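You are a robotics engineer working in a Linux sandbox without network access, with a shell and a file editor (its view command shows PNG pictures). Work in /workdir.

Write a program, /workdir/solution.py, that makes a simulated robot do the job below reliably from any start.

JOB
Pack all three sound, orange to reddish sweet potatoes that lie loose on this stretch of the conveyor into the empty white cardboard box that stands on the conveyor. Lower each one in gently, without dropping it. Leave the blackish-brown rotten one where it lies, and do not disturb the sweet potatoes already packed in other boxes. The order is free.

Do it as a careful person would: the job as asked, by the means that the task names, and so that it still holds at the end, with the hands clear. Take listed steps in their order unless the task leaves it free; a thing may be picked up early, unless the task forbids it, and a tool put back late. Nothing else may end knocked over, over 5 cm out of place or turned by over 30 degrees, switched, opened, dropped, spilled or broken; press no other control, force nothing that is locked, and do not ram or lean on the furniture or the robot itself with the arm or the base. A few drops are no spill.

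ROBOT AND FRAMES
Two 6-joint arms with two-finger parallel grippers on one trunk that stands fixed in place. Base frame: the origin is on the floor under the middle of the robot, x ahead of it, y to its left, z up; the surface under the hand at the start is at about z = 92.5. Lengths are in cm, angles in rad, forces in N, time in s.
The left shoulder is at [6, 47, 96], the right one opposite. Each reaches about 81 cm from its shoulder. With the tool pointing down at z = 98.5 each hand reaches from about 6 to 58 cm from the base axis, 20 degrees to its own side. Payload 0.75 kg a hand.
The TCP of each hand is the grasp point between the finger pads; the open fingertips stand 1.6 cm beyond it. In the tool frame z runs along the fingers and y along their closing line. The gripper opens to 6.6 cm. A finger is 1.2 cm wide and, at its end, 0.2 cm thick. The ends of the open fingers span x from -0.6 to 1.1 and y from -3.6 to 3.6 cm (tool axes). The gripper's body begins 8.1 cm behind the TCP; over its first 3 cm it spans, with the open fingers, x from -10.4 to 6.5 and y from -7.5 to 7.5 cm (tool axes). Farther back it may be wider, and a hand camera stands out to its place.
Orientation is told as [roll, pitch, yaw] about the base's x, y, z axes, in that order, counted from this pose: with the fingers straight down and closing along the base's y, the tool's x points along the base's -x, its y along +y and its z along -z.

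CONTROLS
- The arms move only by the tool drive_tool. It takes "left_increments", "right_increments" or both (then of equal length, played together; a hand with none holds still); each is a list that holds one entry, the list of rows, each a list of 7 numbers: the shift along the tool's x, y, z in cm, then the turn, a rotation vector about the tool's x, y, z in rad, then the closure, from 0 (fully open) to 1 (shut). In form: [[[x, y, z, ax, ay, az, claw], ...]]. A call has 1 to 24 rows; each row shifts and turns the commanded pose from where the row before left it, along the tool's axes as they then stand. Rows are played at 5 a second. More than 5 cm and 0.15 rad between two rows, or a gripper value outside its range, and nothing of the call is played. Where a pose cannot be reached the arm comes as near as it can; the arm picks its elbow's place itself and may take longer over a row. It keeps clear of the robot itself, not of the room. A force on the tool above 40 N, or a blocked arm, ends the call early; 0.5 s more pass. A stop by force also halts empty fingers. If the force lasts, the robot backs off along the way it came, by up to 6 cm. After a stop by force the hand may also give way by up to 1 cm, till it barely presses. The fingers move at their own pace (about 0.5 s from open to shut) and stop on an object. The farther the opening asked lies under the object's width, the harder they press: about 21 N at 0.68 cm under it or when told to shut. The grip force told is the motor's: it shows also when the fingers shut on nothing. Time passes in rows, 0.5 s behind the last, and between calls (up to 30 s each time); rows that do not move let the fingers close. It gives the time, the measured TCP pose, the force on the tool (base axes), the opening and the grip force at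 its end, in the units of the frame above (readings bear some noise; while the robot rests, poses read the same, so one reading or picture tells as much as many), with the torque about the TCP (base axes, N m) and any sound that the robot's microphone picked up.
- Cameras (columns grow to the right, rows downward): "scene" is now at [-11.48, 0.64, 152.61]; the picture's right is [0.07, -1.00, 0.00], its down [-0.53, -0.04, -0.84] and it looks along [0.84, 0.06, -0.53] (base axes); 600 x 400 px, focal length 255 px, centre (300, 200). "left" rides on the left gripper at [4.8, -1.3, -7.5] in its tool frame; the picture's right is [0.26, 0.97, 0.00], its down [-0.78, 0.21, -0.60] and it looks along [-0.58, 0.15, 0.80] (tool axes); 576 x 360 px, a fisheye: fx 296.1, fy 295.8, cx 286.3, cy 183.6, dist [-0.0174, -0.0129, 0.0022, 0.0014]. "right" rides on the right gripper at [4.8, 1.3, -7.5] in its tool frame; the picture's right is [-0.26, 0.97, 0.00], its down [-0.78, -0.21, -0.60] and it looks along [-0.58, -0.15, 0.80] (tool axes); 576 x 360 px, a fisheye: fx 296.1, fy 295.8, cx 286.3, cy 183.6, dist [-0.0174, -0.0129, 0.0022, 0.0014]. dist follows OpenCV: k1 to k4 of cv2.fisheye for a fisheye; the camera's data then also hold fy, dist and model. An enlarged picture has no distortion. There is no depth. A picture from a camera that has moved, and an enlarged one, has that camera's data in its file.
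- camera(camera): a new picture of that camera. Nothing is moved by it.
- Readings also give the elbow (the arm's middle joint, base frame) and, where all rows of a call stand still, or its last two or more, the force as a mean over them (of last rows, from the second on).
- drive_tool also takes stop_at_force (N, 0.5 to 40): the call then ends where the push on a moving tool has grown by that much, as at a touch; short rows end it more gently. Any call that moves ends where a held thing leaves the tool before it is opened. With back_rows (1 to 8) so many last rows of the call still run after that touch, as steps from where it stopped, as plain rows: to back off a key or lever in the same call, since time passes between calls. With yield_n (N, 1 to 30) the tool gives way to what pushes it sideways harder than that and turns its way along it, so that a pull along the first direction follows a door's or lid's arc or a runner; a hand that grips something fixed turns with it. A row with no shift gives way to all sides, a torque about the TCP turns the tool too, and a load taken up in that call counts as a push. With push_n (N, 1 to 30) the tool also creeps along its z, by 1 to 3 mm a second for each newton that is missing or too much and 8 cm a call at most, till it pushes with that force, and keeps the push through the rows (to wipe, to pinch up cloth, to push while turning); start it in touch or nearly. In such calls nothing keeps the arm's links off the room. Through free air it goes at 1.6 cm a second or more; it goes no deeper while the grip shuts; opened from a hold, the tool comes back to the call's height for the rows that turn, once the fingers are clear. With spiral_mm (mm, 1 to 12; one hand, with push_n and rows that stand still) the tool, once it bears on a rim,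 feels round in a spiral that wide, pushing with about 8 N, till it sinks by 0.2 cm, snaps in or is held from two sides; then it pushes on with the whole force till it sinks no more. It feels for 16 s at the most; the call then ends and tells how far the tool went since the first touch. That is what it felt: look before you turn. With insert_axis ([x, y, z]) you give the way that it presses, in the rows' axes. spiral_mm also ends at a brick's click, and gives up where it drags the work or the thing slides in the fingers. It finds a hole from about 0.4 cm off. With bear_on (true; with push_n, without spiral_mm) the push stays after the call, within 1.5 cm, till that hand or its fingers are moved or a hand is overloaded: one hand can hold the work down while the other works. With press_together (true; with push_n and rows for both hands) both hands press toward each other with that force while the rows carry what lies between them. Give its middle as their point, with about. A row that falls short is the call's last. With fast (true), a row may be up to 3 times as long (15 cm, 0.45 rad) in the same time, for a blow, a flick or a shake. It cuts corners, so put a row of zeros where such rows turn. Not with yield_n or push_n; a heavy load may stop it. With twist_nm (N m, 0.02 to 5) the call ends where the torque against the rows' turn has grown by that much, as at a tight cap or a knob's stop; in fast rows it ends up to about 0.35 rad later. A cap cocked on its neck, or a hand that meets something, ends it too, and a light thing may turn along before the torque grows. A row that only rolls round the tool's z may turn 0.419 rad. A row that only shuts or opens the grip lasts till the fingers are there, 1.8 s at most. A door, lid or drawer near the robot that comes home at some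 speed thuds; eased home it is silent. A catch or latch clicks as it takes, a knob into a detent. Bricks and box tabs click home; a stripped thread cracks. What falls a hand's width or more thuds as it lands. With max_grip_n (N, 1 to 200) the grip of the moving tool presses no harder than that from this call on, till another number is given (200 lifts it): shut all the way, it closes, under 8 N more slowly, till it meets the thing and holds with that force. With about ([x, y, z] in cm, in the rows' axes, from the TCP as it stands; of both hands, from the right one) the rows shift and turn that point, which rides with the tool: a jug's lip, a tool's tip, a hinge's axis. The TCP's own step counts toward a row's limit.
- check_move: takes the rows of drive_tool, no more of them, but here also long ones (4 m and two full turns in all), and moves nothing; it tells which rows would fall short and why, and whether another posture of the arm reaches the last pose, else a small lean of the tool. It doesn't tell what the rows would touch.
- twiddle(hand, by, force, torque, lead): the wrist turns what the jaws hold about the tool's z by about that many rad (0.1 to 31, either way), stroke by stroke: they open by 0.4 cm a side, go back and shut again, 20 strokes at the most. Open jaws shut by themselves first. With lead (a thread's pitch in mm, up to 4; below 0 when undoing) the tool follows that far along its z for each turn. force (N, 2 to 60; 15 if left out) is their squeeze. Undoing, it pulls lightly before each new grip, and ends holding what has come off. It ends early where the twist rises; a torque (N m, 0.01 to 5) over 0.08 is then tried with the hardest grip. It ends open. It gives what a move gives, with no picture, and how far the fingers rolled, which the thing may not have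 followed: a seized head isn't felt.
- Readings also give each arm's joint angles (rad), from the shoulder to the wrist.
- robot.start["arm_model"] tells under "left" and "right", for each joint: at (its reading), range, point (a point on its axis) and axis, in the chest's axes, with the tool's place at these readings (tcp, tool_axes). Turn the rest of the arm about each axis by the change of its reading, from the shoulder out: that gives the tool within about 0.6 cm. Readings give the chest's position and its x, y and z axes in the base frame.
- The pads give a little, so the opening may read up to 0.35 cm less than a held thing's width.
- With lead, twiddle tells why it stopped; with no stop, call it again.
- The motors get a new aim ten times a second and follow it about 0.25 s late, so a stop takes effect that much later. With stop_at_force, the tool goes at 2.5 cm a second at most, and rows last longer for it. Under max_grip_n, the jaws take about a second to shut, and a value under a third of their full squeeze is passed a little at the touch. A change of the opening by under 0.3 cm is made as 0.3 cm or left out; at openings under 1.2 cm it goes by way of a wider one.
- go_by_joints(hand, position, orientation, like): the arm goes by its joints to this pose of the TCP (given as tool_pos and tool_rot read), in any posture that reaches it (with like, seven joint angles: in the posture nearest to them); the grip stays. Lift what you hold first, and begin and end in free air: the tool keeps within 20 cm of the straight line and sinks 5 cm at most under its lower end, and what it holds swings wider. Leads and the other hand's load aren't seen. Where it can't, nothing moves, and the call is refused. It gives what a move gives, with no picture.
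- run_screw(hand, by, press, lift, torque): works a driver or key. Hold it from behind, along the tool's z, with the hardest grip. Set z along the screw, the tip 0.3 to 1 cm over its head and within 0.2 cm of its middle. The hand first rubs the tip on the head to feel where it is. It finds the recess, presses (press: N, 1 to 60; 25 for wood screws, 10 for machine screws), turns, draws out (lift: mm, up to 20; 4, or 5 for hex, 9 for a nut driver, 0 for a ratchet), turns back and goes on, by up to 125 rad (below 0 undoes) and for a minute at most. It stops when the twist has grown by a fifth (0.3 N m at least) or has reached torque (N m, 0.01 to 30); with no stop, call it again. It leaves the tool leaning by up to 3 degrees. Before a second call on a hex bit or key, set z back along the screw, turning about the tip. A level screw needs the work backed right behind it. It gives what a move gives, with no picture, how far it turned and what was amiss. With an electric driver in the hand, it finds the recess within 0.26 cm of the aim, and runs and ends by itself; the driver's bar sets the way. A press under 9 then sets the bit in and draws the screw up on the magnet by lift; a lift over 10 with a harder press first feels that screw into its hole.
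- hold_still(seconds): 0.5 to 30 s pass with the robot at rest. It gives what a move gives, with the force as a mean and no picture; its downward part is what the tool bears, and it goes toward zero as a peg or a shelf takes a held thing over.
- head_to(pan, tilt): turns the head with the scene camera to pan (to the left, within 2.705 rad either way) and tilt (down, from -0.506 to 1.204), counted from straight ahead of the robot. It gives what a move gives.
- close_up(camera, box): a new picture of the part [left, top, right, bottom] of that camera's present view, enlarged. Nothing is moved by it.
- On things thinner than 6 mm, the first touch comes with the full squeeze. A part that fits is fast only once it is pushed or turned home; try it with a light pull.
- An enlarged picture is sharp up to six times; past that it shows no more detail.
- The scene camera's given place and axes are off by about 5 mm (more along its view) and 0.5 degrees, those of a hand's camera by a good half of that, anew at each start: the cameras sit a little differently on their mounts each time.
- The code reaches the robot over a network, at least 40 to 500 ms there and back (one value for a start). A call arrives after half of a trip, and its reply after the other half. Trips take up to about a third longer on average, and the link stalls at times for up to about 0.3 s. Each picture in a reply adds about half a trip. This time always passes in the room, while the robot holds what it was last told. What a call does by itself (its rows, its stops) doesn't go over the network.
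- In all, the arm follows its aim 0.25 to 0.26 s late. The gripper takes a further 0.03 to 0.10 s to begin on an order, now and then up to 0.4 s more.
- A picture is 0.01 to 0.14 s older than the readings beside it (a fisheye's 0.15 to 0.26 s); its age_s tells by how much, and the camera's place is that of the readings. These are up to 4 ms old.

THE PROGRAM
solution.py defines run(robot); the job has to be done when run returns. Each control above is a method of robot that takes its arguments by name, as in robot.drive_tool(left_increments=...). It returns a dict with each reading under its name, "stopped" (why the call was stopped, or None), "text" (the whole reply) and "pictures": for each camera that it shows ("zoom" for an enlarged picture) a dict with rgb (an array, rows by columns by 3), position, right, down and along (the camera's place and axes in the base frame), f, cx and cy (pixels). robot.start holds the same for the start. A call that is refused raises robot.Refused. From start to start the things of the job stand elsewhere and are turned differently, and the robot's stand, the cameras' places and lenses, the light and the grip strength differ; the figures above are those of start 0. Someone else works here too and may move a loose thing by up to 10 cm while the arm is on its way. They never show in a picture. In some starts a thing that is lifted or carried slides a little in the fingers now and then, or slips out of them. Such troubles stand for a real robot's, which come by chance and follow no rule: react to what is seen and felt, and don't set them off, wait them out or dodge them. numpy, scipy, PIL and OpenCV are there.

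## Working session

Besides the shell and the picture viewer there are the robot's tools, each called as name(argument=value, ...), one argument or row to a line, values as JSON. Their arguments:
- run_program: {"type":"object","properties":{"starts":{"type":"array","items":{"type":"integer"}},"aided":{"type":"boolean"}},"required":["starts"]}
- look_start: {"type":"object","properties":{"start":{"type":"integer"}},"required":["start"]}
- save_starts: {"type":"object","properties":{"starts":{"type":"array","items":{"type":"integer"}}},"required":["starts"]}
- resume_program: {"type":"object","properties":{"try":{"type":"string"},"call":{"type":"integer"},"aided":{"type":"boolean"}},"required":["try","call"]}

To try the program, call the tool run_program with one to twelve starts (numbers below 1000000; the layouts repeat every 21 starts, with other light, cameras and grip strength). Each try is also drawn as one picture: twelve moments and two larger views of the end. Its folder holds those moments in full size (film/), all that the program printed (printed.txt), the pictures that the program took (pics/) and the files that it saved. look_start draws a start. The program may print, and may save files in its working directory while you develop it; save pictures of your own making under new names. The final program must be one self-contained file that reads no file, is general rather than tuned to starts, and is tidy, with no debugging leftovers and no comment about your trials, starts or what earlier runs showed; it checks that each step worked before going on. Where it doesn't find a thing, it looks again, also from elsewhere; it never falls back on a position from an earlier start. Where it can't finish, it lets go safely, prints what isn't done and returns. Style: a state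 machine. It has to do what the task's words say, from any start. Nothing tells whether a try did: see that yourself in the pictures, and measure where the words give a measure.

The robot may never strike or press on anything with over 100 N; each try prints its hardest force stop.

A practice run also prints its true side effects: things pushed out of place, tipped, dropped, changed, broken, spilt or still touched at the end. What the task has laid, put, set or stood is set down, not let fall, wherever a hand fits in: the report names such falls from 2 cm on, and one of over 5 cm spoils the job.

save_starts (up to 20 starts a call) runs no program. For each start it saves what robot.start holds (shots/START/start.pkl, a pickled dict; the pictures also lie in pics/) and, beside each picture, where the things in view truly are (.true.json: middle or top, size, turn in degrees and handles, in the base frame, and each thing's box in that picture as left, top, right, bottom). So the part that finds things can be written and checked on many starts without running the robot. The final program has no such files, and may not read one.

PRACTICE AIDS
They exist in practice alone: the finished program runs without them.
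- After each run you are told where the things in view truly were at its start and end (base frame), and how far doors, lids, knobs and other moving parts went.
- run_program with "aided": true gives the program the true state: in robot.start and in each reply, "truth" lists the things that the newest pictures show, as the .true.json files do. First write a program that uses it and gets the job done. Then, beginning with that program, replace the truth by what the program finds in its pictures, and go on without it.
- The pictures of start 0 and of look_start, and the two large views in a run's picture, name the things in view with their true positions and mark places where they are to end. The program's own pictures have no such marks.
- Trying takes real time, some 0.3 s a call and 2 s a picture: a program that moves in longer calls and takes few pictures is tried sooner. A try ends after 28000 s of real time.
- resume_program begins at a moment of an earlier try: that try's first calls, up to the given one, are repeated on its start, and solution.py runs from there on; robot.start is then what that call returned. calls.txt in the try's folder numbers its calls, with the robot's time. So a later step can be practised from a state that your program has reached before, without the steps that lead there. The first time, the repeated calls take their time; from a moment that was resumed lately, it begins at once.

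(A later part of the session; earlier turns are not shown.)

run_program(
  starts=[211,212,213,214,215,216],
  aided=true,
)

```text
start 211: the program ran to its end; ended at 262 s after 185 calls; force stops 0; side effects: none; picture: runs/014_start211/film.png
truly, at the start (base frame, cm): sweet potato middle [54.2, -34.5, 94.1], turned 92.0 degrees; empty sweet potato box middle [48.2, 0.0, 100.3], turned 90.0 degrees; sweet potato middle [50.0, 38.4, 94.4], turned 1.0 degrees; sweet potato middle [52.8, 29.6, 94.4], turned 131.0 degrees
truly, at the end (base frame, cm): sweet potato middle [50.8, -5.9, 95.1], turned 52.0 degrees; empty sweet potato box middle [48.2, 0.0, 100.3], turned 90.0 degrees; sweet potato middle [43.6, 8.8, 95.3], turned -48.0 degrees; sweet potato middle [52.3, 7.9, 95.7], turned 147.0 degrees; rotten sweet potato middle [69.6, 18.9, 94.1], turned -11.0 degrees
CARRY: the arm was stopped on its way
CARRY: the arm was stopped on its way
CARRY: the arm was stopped on its way
All 3 sound sweet potatoes are in the box.

start 212: the program ran to its end; ended at 361 s after 251 calls; force stops 0; side effects: none; picture: runs/014_start212/film.png
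truly, at the start (base frame, cm): sweet potato middle [46.0, -31.0, 94.1], turned -4.0 degrees; empty sweet potato box middle [48.2, 0.0, 100.3], turned 90.0 degrees; sweet potato middle [36.2, 35.4, 94.4], turned 68.0 degrees; sweet potato middle [52.8, 29.6, 94.4], turned 131.0 degrees; rotten sweet potato middle [76.8, 28.1, 94.1], turned 161.0 degrees
truly, at the end (base frame, cm): sweet potato middle [45.4, -8.2, 95.1], turned 46.0 degrees; empty sweet potato box middle [48.3, -0.3, 100.3], turned 89.0 degrees; sweet potato middle [46.5, 8.5, 95.4], turned 132.0 degrees; sweet potato middle [54.8, 6.4, 95.8], turned -47.0 degrees; rotten sweet potato middle [76.8, 28.1, 94.1], turned 161.0 degrees
CARRY: the arm was stopped on its way
CARRY: the arm was stopped on its way
APPROACH: no way was found to take the potato as it lies
CARRY: the arm was stopped on its way
All 3 sound sweet potatoes are in the box.

start 213: the program ran to its end; ended at 339 s after 189 calls; force stops 0; side effects: none; picture: runs/014_start213/film.png
truly, at the start (base frame, cm): sweet potato middle [41.4, -36.4, 94.1], turned 172.0 degrees; empty sweet potato box middle [48.2, 0.0, 100.3], turned 90.0 degrees; sweet potato middle [40.1, 42.0, 94.4], turned 137.0 degrees; sweet potato middle [52.8, 29.6, 94.4], turned 131.0 degrees; rotten sweet potato middle [67.0, 28.4, 94.1], turned -54.0 degrees
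truly, at the end (base frame, cm): sweet potato middle [45.2, -12.6, 95.1], turned -136.0 degrees; empty sweet potato box middle [48.4, -1.6, 100.4], turned 89.0 degrees; sweet potato middle [53.3, 4.3, 95.7], turned -42.0 degrees; sweet potato middle [46.0, 7.2, 95.4], turned -41.0 degrees; rotten sweet potato middle [67.0, 28.4, 94.1], turned -54.0 degrees
CARRY: the arm was stopped on its way
CARRY: the arm was stopped on its way
CARRY: the arm was stopped on its way
All 3 sound sweet potatoes are in the box.

start 214: the program ran to its end; ended at 343 s after 198 calls; force stops 1, the hardest at 40 N; side effects: none; picture: runs/014_start214/film.png
truly, at the start (base frame, cm): sweet potato middle [43.4, -38.4, 94.1], turned 24.0 degrees; empty sweet potato box middle [48.2, 0.0, 100.3], turned 90.0 degrees; sweet potato middle [46.6, 42.5, 94.4], turned -42.0 degrees; sweet potato middle [52.8, 29.6, 94.4], turned 131.0 degrees; rotten sweet potato middle [87.5, 25.3, 94.1], turned 107.0 degrees
truly, at the end (base frame, cm): sweet potato middle [46.8, -5.8, 95.3], turned 44.0 degrees; empty sweet potato box middle [48.2, 0.5, 100.3], turned 90.0 degrees; sweet potato middle [48.0, 6.7, 95.5], turned -48.0 degrees; sweet potato middle [56.5, 6.1, 95.9], turned 137.0 degrees; rotten sweet potato middle [87.5, 25.3, 94.1], turned 107.0 degrees
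CARRY: the arm was stopped on its way
CARRY: the arm was stopped on its way
RELEASE: the arm was stopped on its way
CARRY: the arm was stopped on its way
All 3 sound sweet potatoes are in the box.

start 215: the program ran to its end; ended at 245 s after 182 calls; force stops 0; side effects: none; picture: runs/014_start215/film.png
truly, at the start (base frame, cm): sweet potato middle [40.8, -48.7, 94.1], turned -70.0 degrees; empty sweet potato box middle [48.2, -5.0, 100.3], turned 90.0 degrees; sweet potato middle [40.0, 20.8, 94.4], turned -139.0 degrees; sweet potato middle [52.8, 24.6, 94.4], turned 131.0 degrees; rotten sweet potato middle [70.6, 34.1, 94.1], turned -21.0 degrees
truly, at the end (base frame, cm): sweet potato middle [46.7, -11.7, 95.1], turned 47.0 degrees; empty sweet potato box middle [48.2, -5.0, 100.3], turned 90.0 degrees; sweet potato middle [53.1, 1.8, 95.7], turned 134.0 degrees; sweet potato middle [44.8, 3.4, 95.4], turned 138.0 degrees; rotten sweet potato middle [70.6, 34.1, 94.1], turned -21.0 degrees
CARRY: the arm was stopped on its way
CARRY: the arm was stopped on its way
CARRY: the arm was stopped on its way
All 3 sound sweet potatoes are in the box.

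start 216: the program ran to its end; ended at 391 s after 204 calls; force stops 0; side effects: none; picture: runs/014_start216/film.png
truly, at the start (base frame, cm): sweet potato middle [45.2, -34.4, 94.1], turned -117.0 degrees; empty sweet potato box middle [48.2, -5.0, 100.3], turned 90.0 degrees; sweet potato middle [47.1, 37.0, 94.4], turned 110.0 degrees; sweet potato middle [52.8, 24.6, 94.4], turned 131.0 degrees; rotten sweet potato middle [81.0, 25.3, 94.1], turned -82.0 degrees
truly, at the end (base frame, cm): sweet potato middle [44.8, -12.5, 95.2], turned -135.0 degrees; empty sweet potato box middle [48.2, -5.6, 100.3], turned 89.0 degrees; sweet potato middle [53.9, 1.5, 95.3], turned 91.0 degrees; sweet potato middle [45.1, 3.0, 95.4], turned 135.0 degrees; rotten sweet potato middle [81.0, 25.3, 94.1], turned -82.0 degrees
CARRY: the arm was stopped on its way
CARRY: the arm was stopped on its way
CARRY: the arm was stopped on its way
All 3 sound sweet potatoes are in the box.
```

```bash
cd /workdir/dev; ls; wc -l p*.py; cat build.sh; python summ.py '014_*'
```

```text
a.txt
b.txt
build.sh
col.py
core.py
dev_fault.py
dev_log.py
e1.py
e10.py
e2.py
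e3.py
e4.py
e5.py
e6.py
e7.py
e8.py
e9.py
ed.py
exp1.py
g.py
grip.py
lib0.py
ov.py
p1_head.py
p2_vision.py
p3_plan.py
p4_arm.py
p5_job.py
prof.py
rect.py
rp.py
show.py
summ.py
t1.py
t10.py
t11.py
t12.py
t13.py
t14.py
t15.py
t16.py
t17.py
t18.py
t19.py
t2.py
t20.py
t21.py
t3.py
t4.py
t5.py
t6.py
t7.py
t8.py
t9.py
  159 p1_head.py
  235 p2_vision.py
  380 p3_plan.py
  155 p4_arm.py
  429 p5_job.py
    2 prof.py
 1360 total
#!/bin/bash
cd /workdir/dev
cat p1_head.py p2_vision.py p3_plan.py p4_arm.py p5_job.py > core.py
if [ "$1" = final ]; then cp core.py ../solution.py
elif [ "$1" = fault ]; then (cat core.py dev_log.py; echo; echo "KINDS=$2; NFAULT=$3"; cat dev_fault.py) > ../solution.py
else cat core.py dev_log.py > ../solution.py; fi
python -c "import core"
014_start211 I A d0.7c2.3 w3.6 push0.3 dz-0.7 FAULT slip at row 6 of 12 <#21 CARRY the held thing left the tool heard: thud> TROUBLE carry the arm was stopped on its way RECOVER I A A d0.4c4.9 w3.5 push0.5 dz-0.7 z95.3t150 | I A d1.5c0.0 w4.2 push0.1 dz-0.1 FAULT slip at row 6 of 12 <#79 CARRY the held thing left the tool heard: thud> TROUBLE carry the arm was stopped on its way RECOVER I I A d1.1c5.0 w4.2 push0.2 dz-0.6 z95.8t12 | I A d0.8c4.0 w4.3 push0.1 dz-0.4 FAULT slip at row 1 of 15 <#143 CARRY the held thing left the tool> TROUBLE carry the arm was stopped on its way RECOVER I A d1.1c0.4 w4.2 push0.3 dz-0.4 z95.4t13 |
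014_start212 I A d1.3c0.1 w3.5 push0.3 dz-0.2 FAULT slip at row 1 of 11 <#19 CARRY the held thing left the tool> TROUBLE carry the arm was stopped on its way RECOVER I A d1.3c0.1 w3.5 push0.2 dz0.0 z95.1t4 | I A d1.3c0.3 w4.2 push0.2 dz-0.3 FAULT slip at row 4 of 15 <#77 CARRY the held thing left the tool heard: thud> TROUBLE carry the arm was stopped on its way RECOVER I A d0.5c6.6 w4.3 push0.1 dz-1.1 z95.8t19 | SEARCH I I A A MOVED I A MOVED I A MOVED I A MOVED TROUBLE replan no way was found to take the potato as it lies TROUBLE approach no way was found to take the potato as it lies RECOVER I I I A A MOVED I A MOVED I A d0.4c25.7 w4.3 push0.1 dz-1.6 FAULT slip at row 4 of 11 <#197 CARRY the held thing left the tool heard: thud> TROUBLE carry the arm was stopped on its way RECOVER SEARCH I I I A A d0.2c36.5 w4.2 push0.1 dz-1.7 z96.0t43 |
014_start213 I A d1.3c0.1 w3.5 dz-0.1 FAULT slip at row 4 of 11 <#19 CARRY the held thing left the tool heard: thud> TROUBLE carry the arm was stopped on its way RECOVER I A d0.5c4.1 w3.5 push0.2 dz-0.9 z95.3t20 | I A d1.5c0.1 w4.1 dz0.2 FAULT slip at row 6 of 13 <#78 CARRY the held thing left the tool heard: thud> TROUBLE carry the arm was stopped on its way RECOVER I A d1.6c0.8 w4.1 push0.1 dz-0.1 z95.4t0 | SEARCH I I I A d0.4c42.7 w4.1 push1.5 dz-1.0 FAULT slip at row 1 of 12 <#147 CARRY the held thing left the tool> TROUBLE carry the arm was stopped on its way RECOVER BOX MOVED [48.55 -2.15 -0.57] I A d0.9c1.4 w4.1 push0.2 dz-0.9 z95.8t14 |
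014_start214 I A d1.3c0.1 w3.5 dz-0.1 FAULT slip at row 6 of 12 <#19 CARRY the held thing left the tool heard: thud> TROUBLE carry the arm was stopped on its way RECOVER I A d1.6c0.1 w4.1 push0.2 dz0.2 z95.6t5 | I A d1.3c0.3 w4.2 push0.1 dz-0.6 FAULT slip at row 1 of 14 <#78 CARRY the held thing left the tool> TROUBLE carry the arm was stopped on its way RECOVER I A d1.3c0.2 w4.1 push0.1 dz-0.2 z95.9t22 | <#112 RELEASE stopped in row 6 (left hand): the force on the tool passed its limit at 40 N (the readings are from after the > TROUBLE release the arm was stopped on its way RECOVER SEARCH SEARCH SEARCH SEARCH SEARCH SEARCH I I I A d0.2c34.8 w3.6 push0.4 dz-1.5 FAULT slip at row 5 of 12 <#155 CARRY the held thing left the tool heard: thud> TROUBLE carry the arm was stopped on its way RECOVER BOX MOVED [50.55  1.55  0.57] I A d0.4c5.6 w3.1 push0.6 dz-1.1 z95.5t89 |
014_start215 I A d1.3c0.1 w3.4 push0.2 dz0.0 FAULT slip at row 12 of 19 <#19 CARRY the held thing left the tool> TROUBLE carry the arm was stopped on its way RECOVER I A d0.4c5.5 w3.3 push0.3 dz-1.2 z95.3t25 | I A d1.0c1.1 w4.4 push0.1 dz-0.2 FAULT slip at row 7 of 19 <#77 CARRY the held thing left the tool heard: thud> TROUBLE carry the arm was stopped on its way RECOVER I A d1.3c1.0 w4.3 push0.2 dz-0.3 z95.5t3 | I A d1.1c1.5 w4.3 push0.2 dz0.1 FAULT slip at row 1 of 21 <#138 CARRY the held thing left the tool> TROUBLE carry the arm was stopped on its way RECOVER I A d1.5c0.2 w4.2 push0.1 dz0.1 z95.8t18 |
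014_start216 I A d0.9c1.2 w3.6 push0.2 dz-0.6 FAULT slip at row 3 of 12 <#19 CARRY the held thing left the tool heard: thud> TROUBLE carry the arm was stopped on its way RECOVER I A d1.0c1.0 w3.1 dz-0.4 z95.3t58 | I A d1.5c0.1 w4.1 push0.1 dz0.3 FAULT slip at row 7 of 13 <#79 CARRY the held thing left the tool heard: thud> TROUBLE carry the arm was stopped on its way RECOVER I A d1.4c0.4 w3.9 push0.1 dz0.0 z95.6t5 | SEARCH I I I A A A A A A d0.2c54.7 w4.1 push0.5 dz-1.5 FAULT slip at row 1 of 12 <#161 CARRY the held thing left the tool> TROUBLE carry the arm was stopped on its way RECOVER I A d1.3c0.4 w4.3 push0.3 dz-0.9 z95.4t138 |
```

```bash
cd /workdir/dev; cat p1_head.py p4_arm.py
```

```text
"""Pack the three sound sweet potatoes from the conveyor into the empty box.

The scene camera finds the conveyor, the box and the potatoes.  The camera of
the picking hand then guides the fingers onto each potato.  Grasps, places in
the box and the ways between them are chosen against a model of the gripper and
of what stands round it.  Lengths are in cm, angles in rad, in the base frame.
"""
import copy
import enum
import itertools
from dataclasses import dataclass, replace

import cv2
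import numpy as np
from scipy import ndimage
from scipy.optimize import least_squares
from scipy.spatial.transform import Rotation

POTATO_COUNT = 3
SIDES = {"left": 1.0, "right": -1.0}

# The conveyor runs along y.  Its parts are placed from the inner face of the near rail.
BELT_Z = 92.5
BELT_WIDTH = 68.0
STRETCH = 66.0
RAIL_HEIGHT, RAIL_WIDTH = 5.5, 3.0
CORD_OFFSET, CORD_RADIUS = 23.7, 0.55
DIVIDER_OFFSET, DIVIDER_HEIGHT = 29.7, 4.3

# The box: half sizes, wall height, and the slope at which it rides on the cord.
BOX_HALF = np.array([15.0, 20.0])
BOX_INNER = np.array([13.6, 19.3])
BOX_HEIGHT, BOX_TAB, BOX_POST, BOX_FLOOR, BOX_SLOPE = 13.0, 1.3, 3.5, 0.5, 0.047

# The gripper, in its tool frame.
FULL_OPENING = 6.6
TIP_REACH = 1.6
TOOL_DOWN = np.diag([-1.0, 1.0, -1.0])
UP = np.array([0.0, 0.0, 1.0])

# A potato: its height over its width, its least width, the least area that it covers,
# and the glow (brightness over the belt plus three times orangeness) below which it is rotten.
FLATNESS = 0.84
LEAST_WIDTH = 2.6
LEAST_AREA = 17.0
ROTTEN_GLOW = 1.11


def turn(vectors):
    """Rotation matrices from rotation vectors."""
    return Rotation.from_rotvec(vectors).as_matrix()


def turn_between(start, end):
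    """Rotation vector, in the axes of start, that leads from start to end."""
    return Rotation.from_matrix(start.T @ end).as_rotvec()


def heading(yaw):
    return np.stack([np.cos(yaw), np.sin(yaw), np.zeros_like(yaw)], -1)


def grid(*axes):
    """All combinations of the values on the axes, one to a row."""
    return np.stack(np.meshgrid(*axes, indexing="ij"), -1).reshape(-1, len(axes)).astype(float)


def span(low, high, step):
    return np.linspace(low, high, int(np.ceil((high - low) / step - 1e-9)) + 1)


# ---------------------------------------------------------------- things


@dataclass
class Potato:
    centre: np.ndarray
    yaw: float
    length: float
    width: float
    glow: float = np.inf
    whole: bool = True

    @property
    def axis(self):
        return heading(self.yaw)

    @property
    def sound(self):
        return self.glow > ROTTEN_GLOW

    def distance(self, points):
        offset = points - self.centre
        reach = max(self.length - self.width, 0.0) / 2
        along = np.clip(offset @ self.axis, -reach, reach)
        return np.linalg.norm(offset - along[..., None] * self.axis, axis=-1) - self.width / 2


@dataclass
class Box:
    x: float
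    y: float
    yaw: float

    @property
    def frame(self):
        """Origin (the middle of the underside) and axes."""
        origin = np.array([self.x, self.y, BELT_Z + BOX_SLOPE * BOX_HALF[0]])
        return origin, turn([0.0, -BOX_SLOPE, 0.0]) @ turn([0.0, 0.0, self.yaw])

    def local(self, points):
        origin, axes = self.frame
        return (points - origin) @ axes

    def world(self, points):
        origin, axes = self.frame
        return points @ axes.T + origin

    def contains(self, points):
        return np.all(np.abs(self.local(points)[..., :2]) < BOX_HALF, axis=-1)

    def pushed(self, point, distance):
        """The box as it stands once pushed so far away from a point beside it."""
        local = self.local(point)
        axis = np.argmax(np.abs(local[:2]) - BOX_HALF)
        x, y, _ = self.world(-distance * np.sign(local[axis]) * np.eye(3)[axis])
        return Box(x, y, self.yaw)

    def floor_z(self, points):
        return points[..., 2] - self.local(points)[..., 2] + BOX_FLOOR

    def wall_distance(self, points):
        local = self.local(points)
        a, b = np.abs(local[..., 0]), np.abs(local[..., 1])
        outside = np.hypot(np.maximum(a - BOX_HALF[0], 0), np.maximum(b - BOX_HALF[1], 0))
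        to_post = (BOX_INNER.sum() - BOX_POST - a - b) / np.sqrt(2)
        inside = np.minimum(np.minimum(BOX_INNER[0] - a, BOX_INNER[1] - b), to_post)
        above = local[..., 2] - BOX_HEIGHT - BOX_TAB * (a < 7.0)
        return np.hypot(np.maximum(outside, inside), np.maximum(above, 0))

    def hides(self, eye, points, grow, base=-2.0):
        """Whether the box, from this height up and grown by so much, stands between the eye and each point."""
        start = self.local(eye)
        way = self.local(points) - start
        way = np.where(np.abs(way) < 1e-9, 1e-9, way)
        low = (np.append(-BOX_HALF - grow, base) - start) / way
        high = (np.append(BOX_HALF + grow, BOX_HEIGHT + grow) - start) / way
        enter, leave = np.minimum(low, high).max(-1), np.maximum(low, high).min(-1)
        return (enter < leave) & (enter < 1) & (leave > 0)

    def shows(self, eye, points, shrink):
        """Whether each point is seen through the open top, so far from the rim."""
        start, local = self.local(eye), self.local(points)
        share = (start[2] - BOX_HEIGHT) / (start[2] - local[..., 2:])
        at_rim = np.abs(start + np.maximum(share, 0) * (local - start))[..., :2]
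        clear = np.all(at_rim < BOX_INNER - shrink, -1) & (at_rim.sum(-1) < BOX_INNER.sum() - BOX_POST - shrink)
        return clear & self.contains(points)


# ---------------------------------------------------------------- arms


FEEL_STEP = 0.3
MOST_FRICTION = 14.0


class Trouble(Exception):
    """A step did not work out; the hand is to be freed and the job taken up again."""


def finger_outline():
    """Points on the open fingers' outline near their tips, with its direction and its outer side."""
    lines = []
    for s in (1.0, -1.0):
        front, back = np.array([-0.19, s * 3.32, TIP_REACH]), np.array([0.7, s * 3.32, TIP_REACH])
        lines += [(front, back - front, (0, 0, 1), 6),
                  (front, (-1.08, s * 0.3, -3.0), (-1, -0.6 * s, 0), 12),
                  (back + [0, s * 0.46, 0], (0.72, s, -3.0), (1, 0.3 * s, 0), 12)]
    rows = [(start + share * np.array(way), way, out) for start, way, out, count in lines
            for share in np.linspace(0, 1, count + 2)[1:-1]]
    return np.array(rows, float).transpose(1, 0, 2)


def find_mount_shift(view, position, rotation):
    """How far a hand's camera sits from its given place (tool frame), by where it sees the fingers."""
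    points, ways, outs = finger_outline()
    normals = np.cross(ways, points - rotation.T @ (view.eye - position))
    normals *= (np.sign((normals * outs).sum(1)) / np.linalg.norm(normals, axis=1))[:, None]
    light = view.tones[..., 2]
    shift, score = np.zeros(3), 0.0
    for reach, step, gaps in ((0.75, 0.15, (0.1, 0.25)), (0.15, 0.05, (0.05, 0.1)), (0.05, 0.025, (0.03, 0.06))):
        shifts = shift + grid(*[span(-reach, reach, step)] * 3)
        edge = points - shifts[:, None]
        steps = [view.sample(light, placed(edge + g * normals, position, rotation))
                 - view.sample(light, placed(edge - g * normals, position, rotation)) for g in gaps]
        scores = np.clip(np.nan_to_num(steps), -0.8, 0.8).mean((0, 2))
        shift, score = shifts[scores.argmax()], scores.max()
    return shift if score > 0.4 else np.zeros(3)


class Arm:
    """One arm with its gripper and camera.  aim is the commanded pose, which the tool trails."""

    def __init__(self, robot, name):
        self.robot, self.name = robot, name
        self.linkage = Linkage(robot.start, name)
        self.read(robot.start)
        self.aim = self.position, self.rotation
        self.home = self.linkage.angles(*self.aim)
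        self.adrift = False
        self.closure = 0.0
        self.tilt = np.eye(3)
        view = View(robot.start["pictures"][name])
        self.mount_shift = find_mount_shift(view, self.position, self.rotation)
        self.cover_fingers(view)
        self.belt_tone = view.belt_tone()

    def read(self, reply):
        self.position = np.array(reply[self.name + "_tool_pos"], float)
        self.rotation = Rotation.from_euler("xyz", reply[self.name + "_tool_rot"]).as_matrix() @ TOOL_DOWN
        self.opening = float(reply[self.name + "_width"])
        self.joints = list(reply[self.name + "_joint angles"])
        self.held_up = reply[self.name + "_wrist_force"][2] > MOST_FRICTION

    @property
    def angles(self):
        return self.linkage.angles(*self.aim)

    @property
    def at_home(self):
        return np.linalg.norm(self.position - self.linkage.pose(self.home)[0]) < 3.0

    def drive(self, positions, rotations, **options):
        """Play the poses, one to a row.  False if the robot stopped on the way."""
        rows = []
        for position, rotation in zip(positions, rotations):
            rows.append([*(self.aim[1].T @ (position - self.aim[0])), *turn_between(self.aim[1], rotation),
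                         self.closure])
            self.aim = position, rotation
        for part in np.array_split(np.array(rows), -(-len(rows) // 24)):
            reply = self.robot.drive_tool(**{self.name + "_increments": [part.tolist()]}, **options)
            self.read(reply)
            if reply["stopped"]:
                self.aim, self.adrift = (self.position, self.rotation), True
                return False
        return True

    def anchor(self):
        """In free air, tell the arm its aim anew if a stop has left that uncertain."""
        if self.adrift:
            self.adrift = False
            orientation = Rotation.from_matrix(self.aim[1] @ TOOL_DOWN).as_euler("xyz")
            self.read(self.robot.go_by_joints(hand=self.name, position=self.aim[0].tolist(),
                                              orientation=orientation.tolist(), like=self.joints))

    def follow(self, way, pace=3.5, **options):
        """Go through these postures with a soft start and stop, by at most pace cm a row."""
        positions, rotations = self.linkage.pose(way)
        twists = Rotation.from_matrix(np.swapaxes(rotations[:-1], 1, 2) @ rotations[1:]).magnitude()
        shifts = np.linalg.norm(np.diff(positions, axis=0), axis=1)
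        length = np.r_[0.0, np.cumsum(np.maximum(shifts / pace, twists / 0.125) + 1e-6)]
        count = int(np.ceil(length[-1])) + 2
        speeds = np.minimum(np.minimum(np.arange(1, count + 1), np.arange(count, 0, -1)), 3.0)
        marks = np.cumsum(speeds) / speeds.sum() * length[-1]
        angles = np.stack([np.interp(marks, length, column) for column in way.T], -1)
        positions, rotations = self.linkage.pose(angles)
        start = self.linkage.pose(way[0])
        fading = (1 - marks / length[-1])[:, None]
        return self.drive(positions + fading * (self.aim[0] - start[0]),
                          rotations @ turn(fading * turn_between(start[1], self.aim[1])), **options)

    def step_to(self, position, rotation=None, pace=2.0, **options):
        """Go straight by as much as the tool is off this pose, which makes up for its trailing."""
        shift = position - self.position
        twist = np.zeros(3) if rotation is None else turn_between(self.tilt @ self.rotation, rotation)
        count = int(max(np.linalg.norm(shift) / pace, np.linalg.norm(twist) / 0.1)) + 1
        shares = np.arange(1, count + 1)[:, None] / count
        return self.drive(self.aim[0] + shares * shift, self.aim[1] @ turn(shares * twist), **options)

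    def set_fingers(self, opening, rows=1):
        """Open or shut to this width, over so many rows."""
        closures = np.linspace(self.closure, np.clip(1.0 - opening / FULL_OPENING, 0.0, 1.0), rows + 1)[1:]
        self.closure = float(closures[-1])
        still = [[0.0] * 6 + [float(c)] for c in (*closures, self.closure, self.closure)]
        self.read(self.robot.drive_tool(**{self.name + "_increments": [still]}))

    def feel_down(self, expected):
        """Sink in small steps till the tool stalls, and ease off.  False if it sinks well under the expected height."""
        stalls = 0
        while self.position[2] > expected - 2.0:
            height = self.position[2]
            if not self.drive([self.aim[0] - FEEL_STEP * UP], [self.aim[1]]):
                return True
            stalls = stalls + 1 if height - self.position[2] < 0.4 * FEEL_STEP else 0
            # Friction alone can hold the tool for a step or two, so an early stall has to last longer.
            if stalls >= (2 if height < expected + 0.4 else 3):
                self.drive([self.aim[0] + stalls * FEEL_STEP * UP], [self.aim[1]])
                return True
        return False

    def cover_fingers(self, view):
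        view.eye = view.eye + self.rotation @ self.mount_shift
        fingers = view.pixels(placed(both_fingers(self.opening), self.position, self.rotation))
        for finger in np.split(fingers, 2):
            cv2.fillConvexPoly(view.covered, cv2.convexHull(np.round(finger).astype(np.int32)), 1.0)

    def look(self):
        view = View(self.robot.camera(camera=self.name)["pictures"][self.name])
        self.cover_fingers(view)
        tone = self.belt_tone.copy()
        tone[2] = view.belt_tone()[2]
        return view.balance(tone)
```

```bash
cd /workdir/dev; cat p5_job.py
```

```text
# ---------------------------------------------------------------- the job


GAZES = ((0.0, 0.72), (0.3, 0.72), (-0.3, 0.72), (0.0, 0.5))
# Where a hand looks for a potato: so far beyond the rail, and so far to its side of the box's middle.
SEARCH_SPOTS = ((8.0, 29.0), (22.0, 29.0), (36.0, 16.0), (22.0, 50.0), (8.0, 50.0))
MOST_LOOKS = 9
MOST_SETBACKS = 16


class State(enum.Enum):
    SURVEY = "survey"
    SEARCH = "search"
    CHOOSE = "choose"
    INSPECT = "inspect"
    APPROACH = "approach"
    DESCEND = "descend"
    GRASP = "grasp"
    LIFT = "lift"
    CARRY = "carry"
    LOWER = "lower"
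    RELEASE = "release"
    COUNT = "count"
    RETIRE = "retire"
    RECOVER = "recover"
    GIVE_UP = "give_up"
    DONE = "done"


class Job:
    """The state machine.  Each state has a method of its name, which returns the next state."""

    def __init__(self, robot):
        self.robot = robot
        self.arms = {name: Arm(robot, name) for name in SIDES}
        self.arm = self.arms["left"]
        self.box, self.rails = None, {}
        self.lying, self.packed = [], []
        self.target = self.plan = self.load = self.place = None
        self.sightings, self.failed_at, self.unsearched = [], [], None
        self.rail_seen = False
        self.laid_in = self.setbacks = self.carries = self.looks = 0

    def run(self):
        state = State.SURVEY
        while state is not State.DONE:
            try:
                state = getattr(self, state.value)()
            except (Trouble, self.robot.Refused) as trouble:
                print(f"{state.name}: {trouble}")
                if state is State.GIVE_UP:
                    return
                self.setbacks += 1
                state = State.RECOVER if self.setbacks < MOST_SETBACKS else State.GIVE_UP

    # ---- what is known

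    @property
    def room(self):
        return Room(self.rails[self.arm.name], self.box, self.lying + self.packed)

    @property
    def carried(self):
        fingers = both_fingers(self.arm.opening)
        return fingers if self.load is None else np.vstack([fingers, self.load.points])

    @property
    def holding(self):
        return self.load is not None and self.arm.opening > 0.5 * self.load.width

    def scene(self):
        view = View(self.robot.camera(camera="scene")["pictures"]["scene"])
        return view.balance(view.belt_tone())

    def track_box(self, view):
        """Take the box's place from the scene view if it has been moved.  True if so."""
        box = find_box(view, self.box)
        if np.hypot(box.x - self.box.x, box.y - self.box.y) + 20 * abs(box.yaw - self.box.yaw) < 2.0:
            return False
        self.packed = [replace(p, centre=box.world(self.box.local(p.centre)), yaw=p.yaw + box.yaw - self.box.yaw)
                       for p in self.packed]
        self.box = box
        return True

    def on_belt(self, view, region, level, cell, rail):
        """The potatoes that a view shows outside the box."""
        def allowed(points):
            share = (BELT_Z + RAIL_HEIGHT - level) / (view.eye[2] - level)
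            at_rail_top = points[..., 0] + share * (view.eye[0] - points[..., 0])
            # Some of the box's foot is let through, so that a potato lying against it is seen whole.
            hidden = self.box.hides(view.eye, points, -1.5) | self.box.hides(view.eye, points, 0.6, base=6.5)
            return (at_rail_top > rail - 1.5) & ~hidden

        found = find_potatoes(view, region, level, cell, allowed, rail)
        return [p for p in found if not self.box.hides(view.eye, p.centre, 0.3)]

    def track_conveyor(self, view):
        """Find the rail in a hand's view, or the cord if that is nearer to the target.

        Its slant tells how the hand is truly turned about z.  False if it is not seen.
        """
        arm, (x, y, _) = self.arm, self.target.centre
        offset, height, width, sign = CORD_OFFSET, CORD_RADIUS, 2 * CORD_RADIUS, -1
        if x < self.rails[arm.name] + CORD_OFFSET / 2:
            offset, height, width, sign = -RAIL_WIDTH / 2, RAIL_HEIGHT, RAIL_WIDTH, 1
        strip = find_strip(view, (self.rails[arm.name] + offset, y, BELT_Z + height), width, sign)
        if strip is None:
            return False
        arm.tilt = turn(strip[1] * UP)
        self.rails[arm.name] = strip[0] + strip[1] * (arm.position[1] - y) - offset
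        return True

    def measure(self, view):
        """The sound potato nearest to the target's last place in a hand's view.  The others are noted."""
        view = view.tilted(self.arm.tilt, self.arm.position)
        x, y, _ = last = self.target.centre
        level = BELT_Z + np.clip(FLATNESS * self.target.width / 2, 1.5, 2.0)
        found = self.on_belt(view, (x - 22, x + 22, y - 22, y + 22), level, 0.15, self.rails[self.arm.name])
        near = [p for p in found if p.sound and np.linalg.norm(p.centre - last) < 13.0]
        if not near:
            raise Trouble("the potato is not where it was")
        seen = min(near, key=lambda p: np.linalg.norm(p.centre - last))
        fresh = [p for p in found if (p.whole and p.width > LEAST_WIDTH) or p is seen]
        self.lying = ([p for p in self.lying if all(q.distance(p.centre) > 1.0 for q in fresh)]
                      + [p for p in fresh if p is not seen])
        return seen

    def note(self, view, potato):
        eye = view.eye - self.arm.position
        ray = self.arm.tilt.T @ (potato.centre - self.arm.position) - eye
        self.sightings.append(Sighting(self.arm.position, self.arm.rotation, eye, ray, potato))

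    def sight_again(self):
        """Measure the target from nearer, and with it the hand's true tilt.  False if it has been moved."""
        arm, known = self.arm, self.target
        across = np.cross(UP, known.axis)
        view = arm.look()
        self.target = self.measure(view)
        shift = self.target.centre - known.centre
        if abs(shift @ across) > 1.5 or abs(shift @ known.axis) > 2.5 or abs(self.target.axis @ across) > 0.35:
            return False
        self.note(view, self.target)
        arm.tilt = fit_tilt(self.sightings, turn_between(np.eye(3), arm.tilt)[2])
        self.target = self.measure(view)
        if known.whole and not self.target.whole:
            self.target = replace(known, centre=known.centre + across * ((self.target.centre - known.centre) @ across))
        if self.rail_seen:
            self.rails[arm.name] += self.target.centre[0] - known.centre[0]
        return True

    # ---- moves

    def go(self, way, pace=3.5):
        if not self.arm.follow(way, pace):
            raise Trouble("the arm was stopped on its way")
        if self.load is not None and not self.holding:
            raise Trouble("the potato has left the fingers")

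    def travel(self, goal):
        self.arm.anchor()
        way = None if goal is None else plan_way(self.arm.linkage, self.room, self.arm.angles, goal, self.carried)
        if way is None:
            raise Trouble("there is no free way for the arm")
        self.go(way)

    def rise(self, pace=2.0):
        self.go(plan_exit(self.arm.linkage, self.room, *self.arm.aim, self.carried), pace)

    def replan(self):
        """Plan the grasp for the target as it is now known.  Gives the angle by which the tool has yet to turn."""
        rotation = self.arm.tilt @ self.arm.rotation
        self.looks += 1
        self.plan = plan_grasp(self.arm.linkage, self.room, self.target, rotation)
        if self.plan is None or self.looks > MOST_LOOKS:
            raise Trouble("no way was found to take the potato as it lies")
        return np.linalg.norm(turn_between(rotation, self.plan.rotation))

    def before_grasp(self, back):
        return self.plan.position + back * (self.plan.rotation @ BACKWARD), self.plan.rotation

    def short_of(self, back):
        """How far the tool stands above that point of the way in, or to a finger's side of it."""
        miss = (self.before_grasp(back)[0] - self.arm.position) @ self.plan.rotation
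        return max(miss[2], abs(miss[1]))

    def come_to(self, back):
        """Step to that point of the way in, again while slack keeps the tool short of it.  False if it is held up."""
        for _ in range(3):
            if not self.arm.step_to(*self.before_grasp(back), pace=0.9):
                return False
            if self.short_of(back) < 0.6:
                return True
            if self.arm.held_up:
                return False
        return self.short_of(back) < 1.0

    def start_over(self):
        self.rise()
        self.replan()
        return State.INSPECT

    def take_over(self, arm):
        """Let this arm work, once the other is back home."""
        if arm is not self.arm and not self.arm.at_home:
            self.travel(self.arm.home)
        self.arm = arm

    # ---- states

    def survey(self):
        """Find the box, the conveyor and the loose potatoes with the scene camera."""
        self.target = None
        for pan, tilt in GAZES:
            self.robot.head_to(pan=pan, tilt=tilt)
            view = self.scene()
            box = self.box or find_box(view)
            if box is not None:
                break
        else:
            raise Trouble("the box is not to be seen")
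        if self.box is None:
            self.box = box
        else:
            self.track_box(view)
        for name, side in SIDES.items():
            rail = find_rail(view, self.box.y + side * span(24.0, 56.0, 1.0))
            self.rails[name] = rail or self.rails.get(name, self.box.x - BOX_HALF[0])
        rail = min(self.rails.values())
        found = self.on_belt(view, (rail, rail + BELT_WIDTH, -STRETCH, STRETCH), BELT_Z + 1.8, 0.25, rail)
        hidden = [p for p in self.lying if self.box.hides(view.eye, p.centre, 1.5)]
        self.lying = hidden + [p for p in found if all(q.distance(p.centre) > 2.0 for q in hidden)]
        loose = any(p.sound for p in self.lying)
        if len(self.packed) >= POTATO_COUNT and (self.laid_in >= POTATO_COUNT or not loose):
            print(f"All {POTATO_COUNT} sound sweet potatoes are in the box.")
            return State.DONE
        return State.CHOOSE if loose else State.SEARCH

    def search(self):
        """Look over the belt with the hands' cameras, one spot a time."""
        if self.unsearched is None:
            arms = sorted(self.arms.values(), key=lambda arm: arm is not self.arm)
            self.unsearched = list(itertools.product(arms, SEARCH_SPOTS))
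        if not self.unsearched:
            return State.GIVE_UP
        arm, (x, y) = self.unsearched.pop(0)
        self.take_over(arm)
        side, rail = SIDES[arm.name], self.rails[arm.name]
        spot = np.array([rail + x, self.box.y + side * y, BELT_Z + 1.8])
        goal = plan_look(arm.linkage, self.room, spot, turn(-side * np.pi / 2 * UP) @ TOOL_DOWN, 24.0)
        if goal is None:
            return State.SEARCH
        self.travel(goal)
        region = (rail, rail + BELT_WIDTH, max(spot[1] - 30, -STRETCH), min(spot[1] + 30, STRETCH))
        found = [p for p in self.on_belt(arm.look(), region, spot[2], 0.25, rail) if p.sound]
        self.lying = [p for p in self.lying if not p.sound] + found
        return State.CHOOSE if found else State.SEARCH

    def choose(self):
        """Take long potatoes first, since they need the most room, and those that are easy to grasp."""
        options = []
        for potato, arm in itertools.product([p for p in self.lying if p.sound], self.arms.values()):
            others = [p for p in self.lying if p is not potato]
            plan = plan_grasp(arm.linkage, Room(self.rails[arm.name], self.box, others), potato)
            failures = sum(np.linalg.norm(potato.centre - spot) < 5.0 for spot in self.failed_at)
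            if plan is not None:
                cost = plan.cost + 10.0 * failures - 2.0 * max(potato.length, 9.0)
                options.append((cost, arm, potato, others, plan))
        if not options:
            return State.SEARCH
        _, arm, self.target, self.lying, self.plan = min(options, key=lambda option: option[0])
        self.take_over(arm)
        self.looks, self.sightings = 0, []
        return State.INSPECT

    def inspect(self):
        """Look at the potato from above, till it is seen whole by a hand that is turned for the grasp."""
        arm, expected = self.arm, self.target.centre
        self.travel(plan_look(arm.linkage, self.room, expected, self.plan.rotation, 16.0))
        self.track_box(self.scene())
        view = arm.look()
        arm.tilt, self.sightings = np.eye(3), []
        self.rail_seen = self.track_conveyor(view)
        self.target = self.measure(view)
        self.note(view, self.target)
        settled = self.replan() < 0.5 and self.target.whole and np.linalg.norm(self.target.centre - expected) < 4.0
        return State.APPROACH if settled or self.looks >= 3 else State.INSPECT

    def approach(self):
        """Go to the head of the straight way in, and aim anew from there."""
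        self.travel(self.arm.linkage.angles(*self.before_grasp(APPROACH)))
        if not self.sight_again():
            return self.start_over()
        return State.DESCEND if self.replan() < 0.35 else State.APPROACH

    def descend(self):
        """Come in with a last look just over the potato, till the fingers stand round it."""
        arm, planned_for = self.arm, self.target.centre
        if not (self.come_to(6.5) and self.come_to(4.2)):
            raise Trouble("the hand met something over the potato")
        if not self.sight_again():
            return self.start_over()
        self.plan.position = self.plan.position + (self.target.centre - planned_for) * [1, 1, 0]
        if self.plan.opening < FULL_OPENING:
            arm.set_fingers(self.plan.opening)
        for back in (2.8, 1.5, 0.6, 0.0):
            if not self.come_to(back):
                break
        if self.short_of(0.0) > 1.0:
            raise Trouble("the fingers did not get down beside the potato")
        return State.GRASP

    def grasp(self):
        arm, plan = self.arm, self.plan
        if plan.sink > 0.2:
            arm.set_fingers(min(self.target.width + 0.4, plan.opening), rows=2)
            arm.step_to(plan.position + plan.sink * plan.rotation[:, 2], pace=0.5)
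        arm.set_fingers(0.0, rows=5)
        if not 0.6 * self.target.width < arm.opening < self.target.width + 1.2:
            raise Trouble("the fingers did not close on the potato's waist")
        self.load, self.carries, self.unsearched = plan.load, 0, None
        return State.LIFT

    def lift(self):
        self.rise(pace=1.5)
        return State.CARRY

    def carry(self):
        """Bring the potato over its place in the box, or over the belt if it cannot be packed as it is held."""
        arm = self.arm
        self.carries += 1
        more_to_come = any(p.sound and (p.centre[1] - self.box.y) * SIDES[arm.name] > 0 for p in self.lying)
        self.place = plan_packing(arm.linkage, self.room, self.load, more_to_come) if self.carries <= 4 else None
        self.place = self.place or plan_laying_aside(arm.linkage, self.room, self.load, self.target.centre)
        if self.place is None:
            raise Trouble("there is no place to lay the potato down")
        self.travel(arm.linkage.raised(self.place.angles, self.place.lift))
        return State.CARRY if self.track_box(self.scene()) else State.LOWER

    def lower(self):
        """Go down to just over the ground, then feel for it."""
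        arm, place = self.arm, self.place
        self.go(arm.linkage.raised(place.angles, place.lift * np.linspace(1.0, 0.04, 25)), pace=2.0)
        ground = arm.linkage.pose(place.angles)[0][2]
        if arm.position[2] > ground + 3.0:
            raise Trouble("the potato met something on its way down")
        if not arm.feel_down(ground):
            raise Trouble("the potato found nothing to rest on")
        return State.RELEASE

    def release(self):
        arm, place = self.arm, self.place
        laid = self.load.laid_down(arm.position, arm.rotation)
        in_box = self.holding and bool(self.box.contains(laid.centre))
        arm.set_fingers(release_opening(self.load), rows=3)
        self.load = self.target = None
        if in_box:
            self.packed.append(laid)
            self.laid_in += 1
        self.go(arm.linkage.raised(place.angles, place.lift * np.linspace(0.0, 1.0, 25)), pace=2.5)
        if not in_box:
            raise Trouble("the potato was not laid into the box")
        return State.COUNT

    def count(self):
        """Look into the box from above, and check the potatoes in it against where they were laid."""
        arm, box = self.arm, self.box
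        side = SIDES[arm.name]
        arm.set_fingers(FULL_OPENING)
        spot = box.world(np.array([-2.0, side * 7.0, BOX_FLOOR + 1.8]))
        self.travel(plan_look(arm.linkage, self.room, spot, turn(-side * np.pi / 2 * UP) @ TOOL_DOWN, 27.0))
        view = arm.look()
        found = find_potatoes(view, (box.x - 25, box.x + 25, box.y - 25, box.y + 25), spot[2], 0.2,
                              lambda points: box.shows(view.eye, points, 0.0))
        found = [p for p in found if p.width > LEAST_WIDTH]
        if found and self.packed:
            # From this height the hand's tilt shifts all that it sees alike.
            shift = min((p.centre - q.centre for p in self.packed[-1:] for q in found), key=np.linalg.norm)
            if np.linalg.norm(shift) < 4.5:
                found = [replace(p, centre=p.centre + shift * [1, 1, 0]) for p in found]
        hidden = [p for p in self.packed if not box.shows(view.eye, p.centre, 3.0)
                  and all(q.distance(p.centre) > 2.0 for q in found)]
        self.packed = hidden + found
        return State.RETIRE

    def retire(self):
        """Take the hand out of the scene camera's view."""
        self.travel(self.arm.home)
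        return State.SURVEY

    def recover(self):
        """Get clear; go on with a potato that is still held, else count and look afresh."""
        arm = self.arm
        if self.holding:
            if arm.position[2] < BELT_Z + BOX_HEIGHT + 4.0:
                self.rise()
            return State.CARRY
        lost, self.load = self.load is not None, None
        if self.target is not None and not lost:
            self.failed_at.append(self.target.centre)
            if self.sightings:
                self.lying.append(self.target)
        if self.box is None:
            return State.SURVEY
        if arm.closure > 0.5 and arm.opening > 0.5:
            arm.set_fingers(arm.opening + 1.0)
        if arm.position[2] < BELT_Z + BOX_HEIGHT + 4.0:
            self.rise()
        self.target = None
        if lost or len(self.packed) < self.laid_in:
            return State.COUNT
        arm.set_fingers(FULL_OPENING)
        return State.RETIRE

    def give_up(self):
        """Let go of what is held where it rests, clear the hand and tell what is left undone."""
        arm = self.arm
        print(f"Not done: {len(self.packed)} of {POTATO_COUNT} sound sweet potatoes were seen in the box.")
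        if self.holding:
            arm.feel_down(BELT_Z + 2.0)
            arm.set_fingers(release_opening(self.load), rows=3)
        self.load = self.target = None
        if not arm.at_home:
            self.rise()
            self.travel(arm.home)
        return State.DONE


def run(robot):
    Job(robot).run()
```

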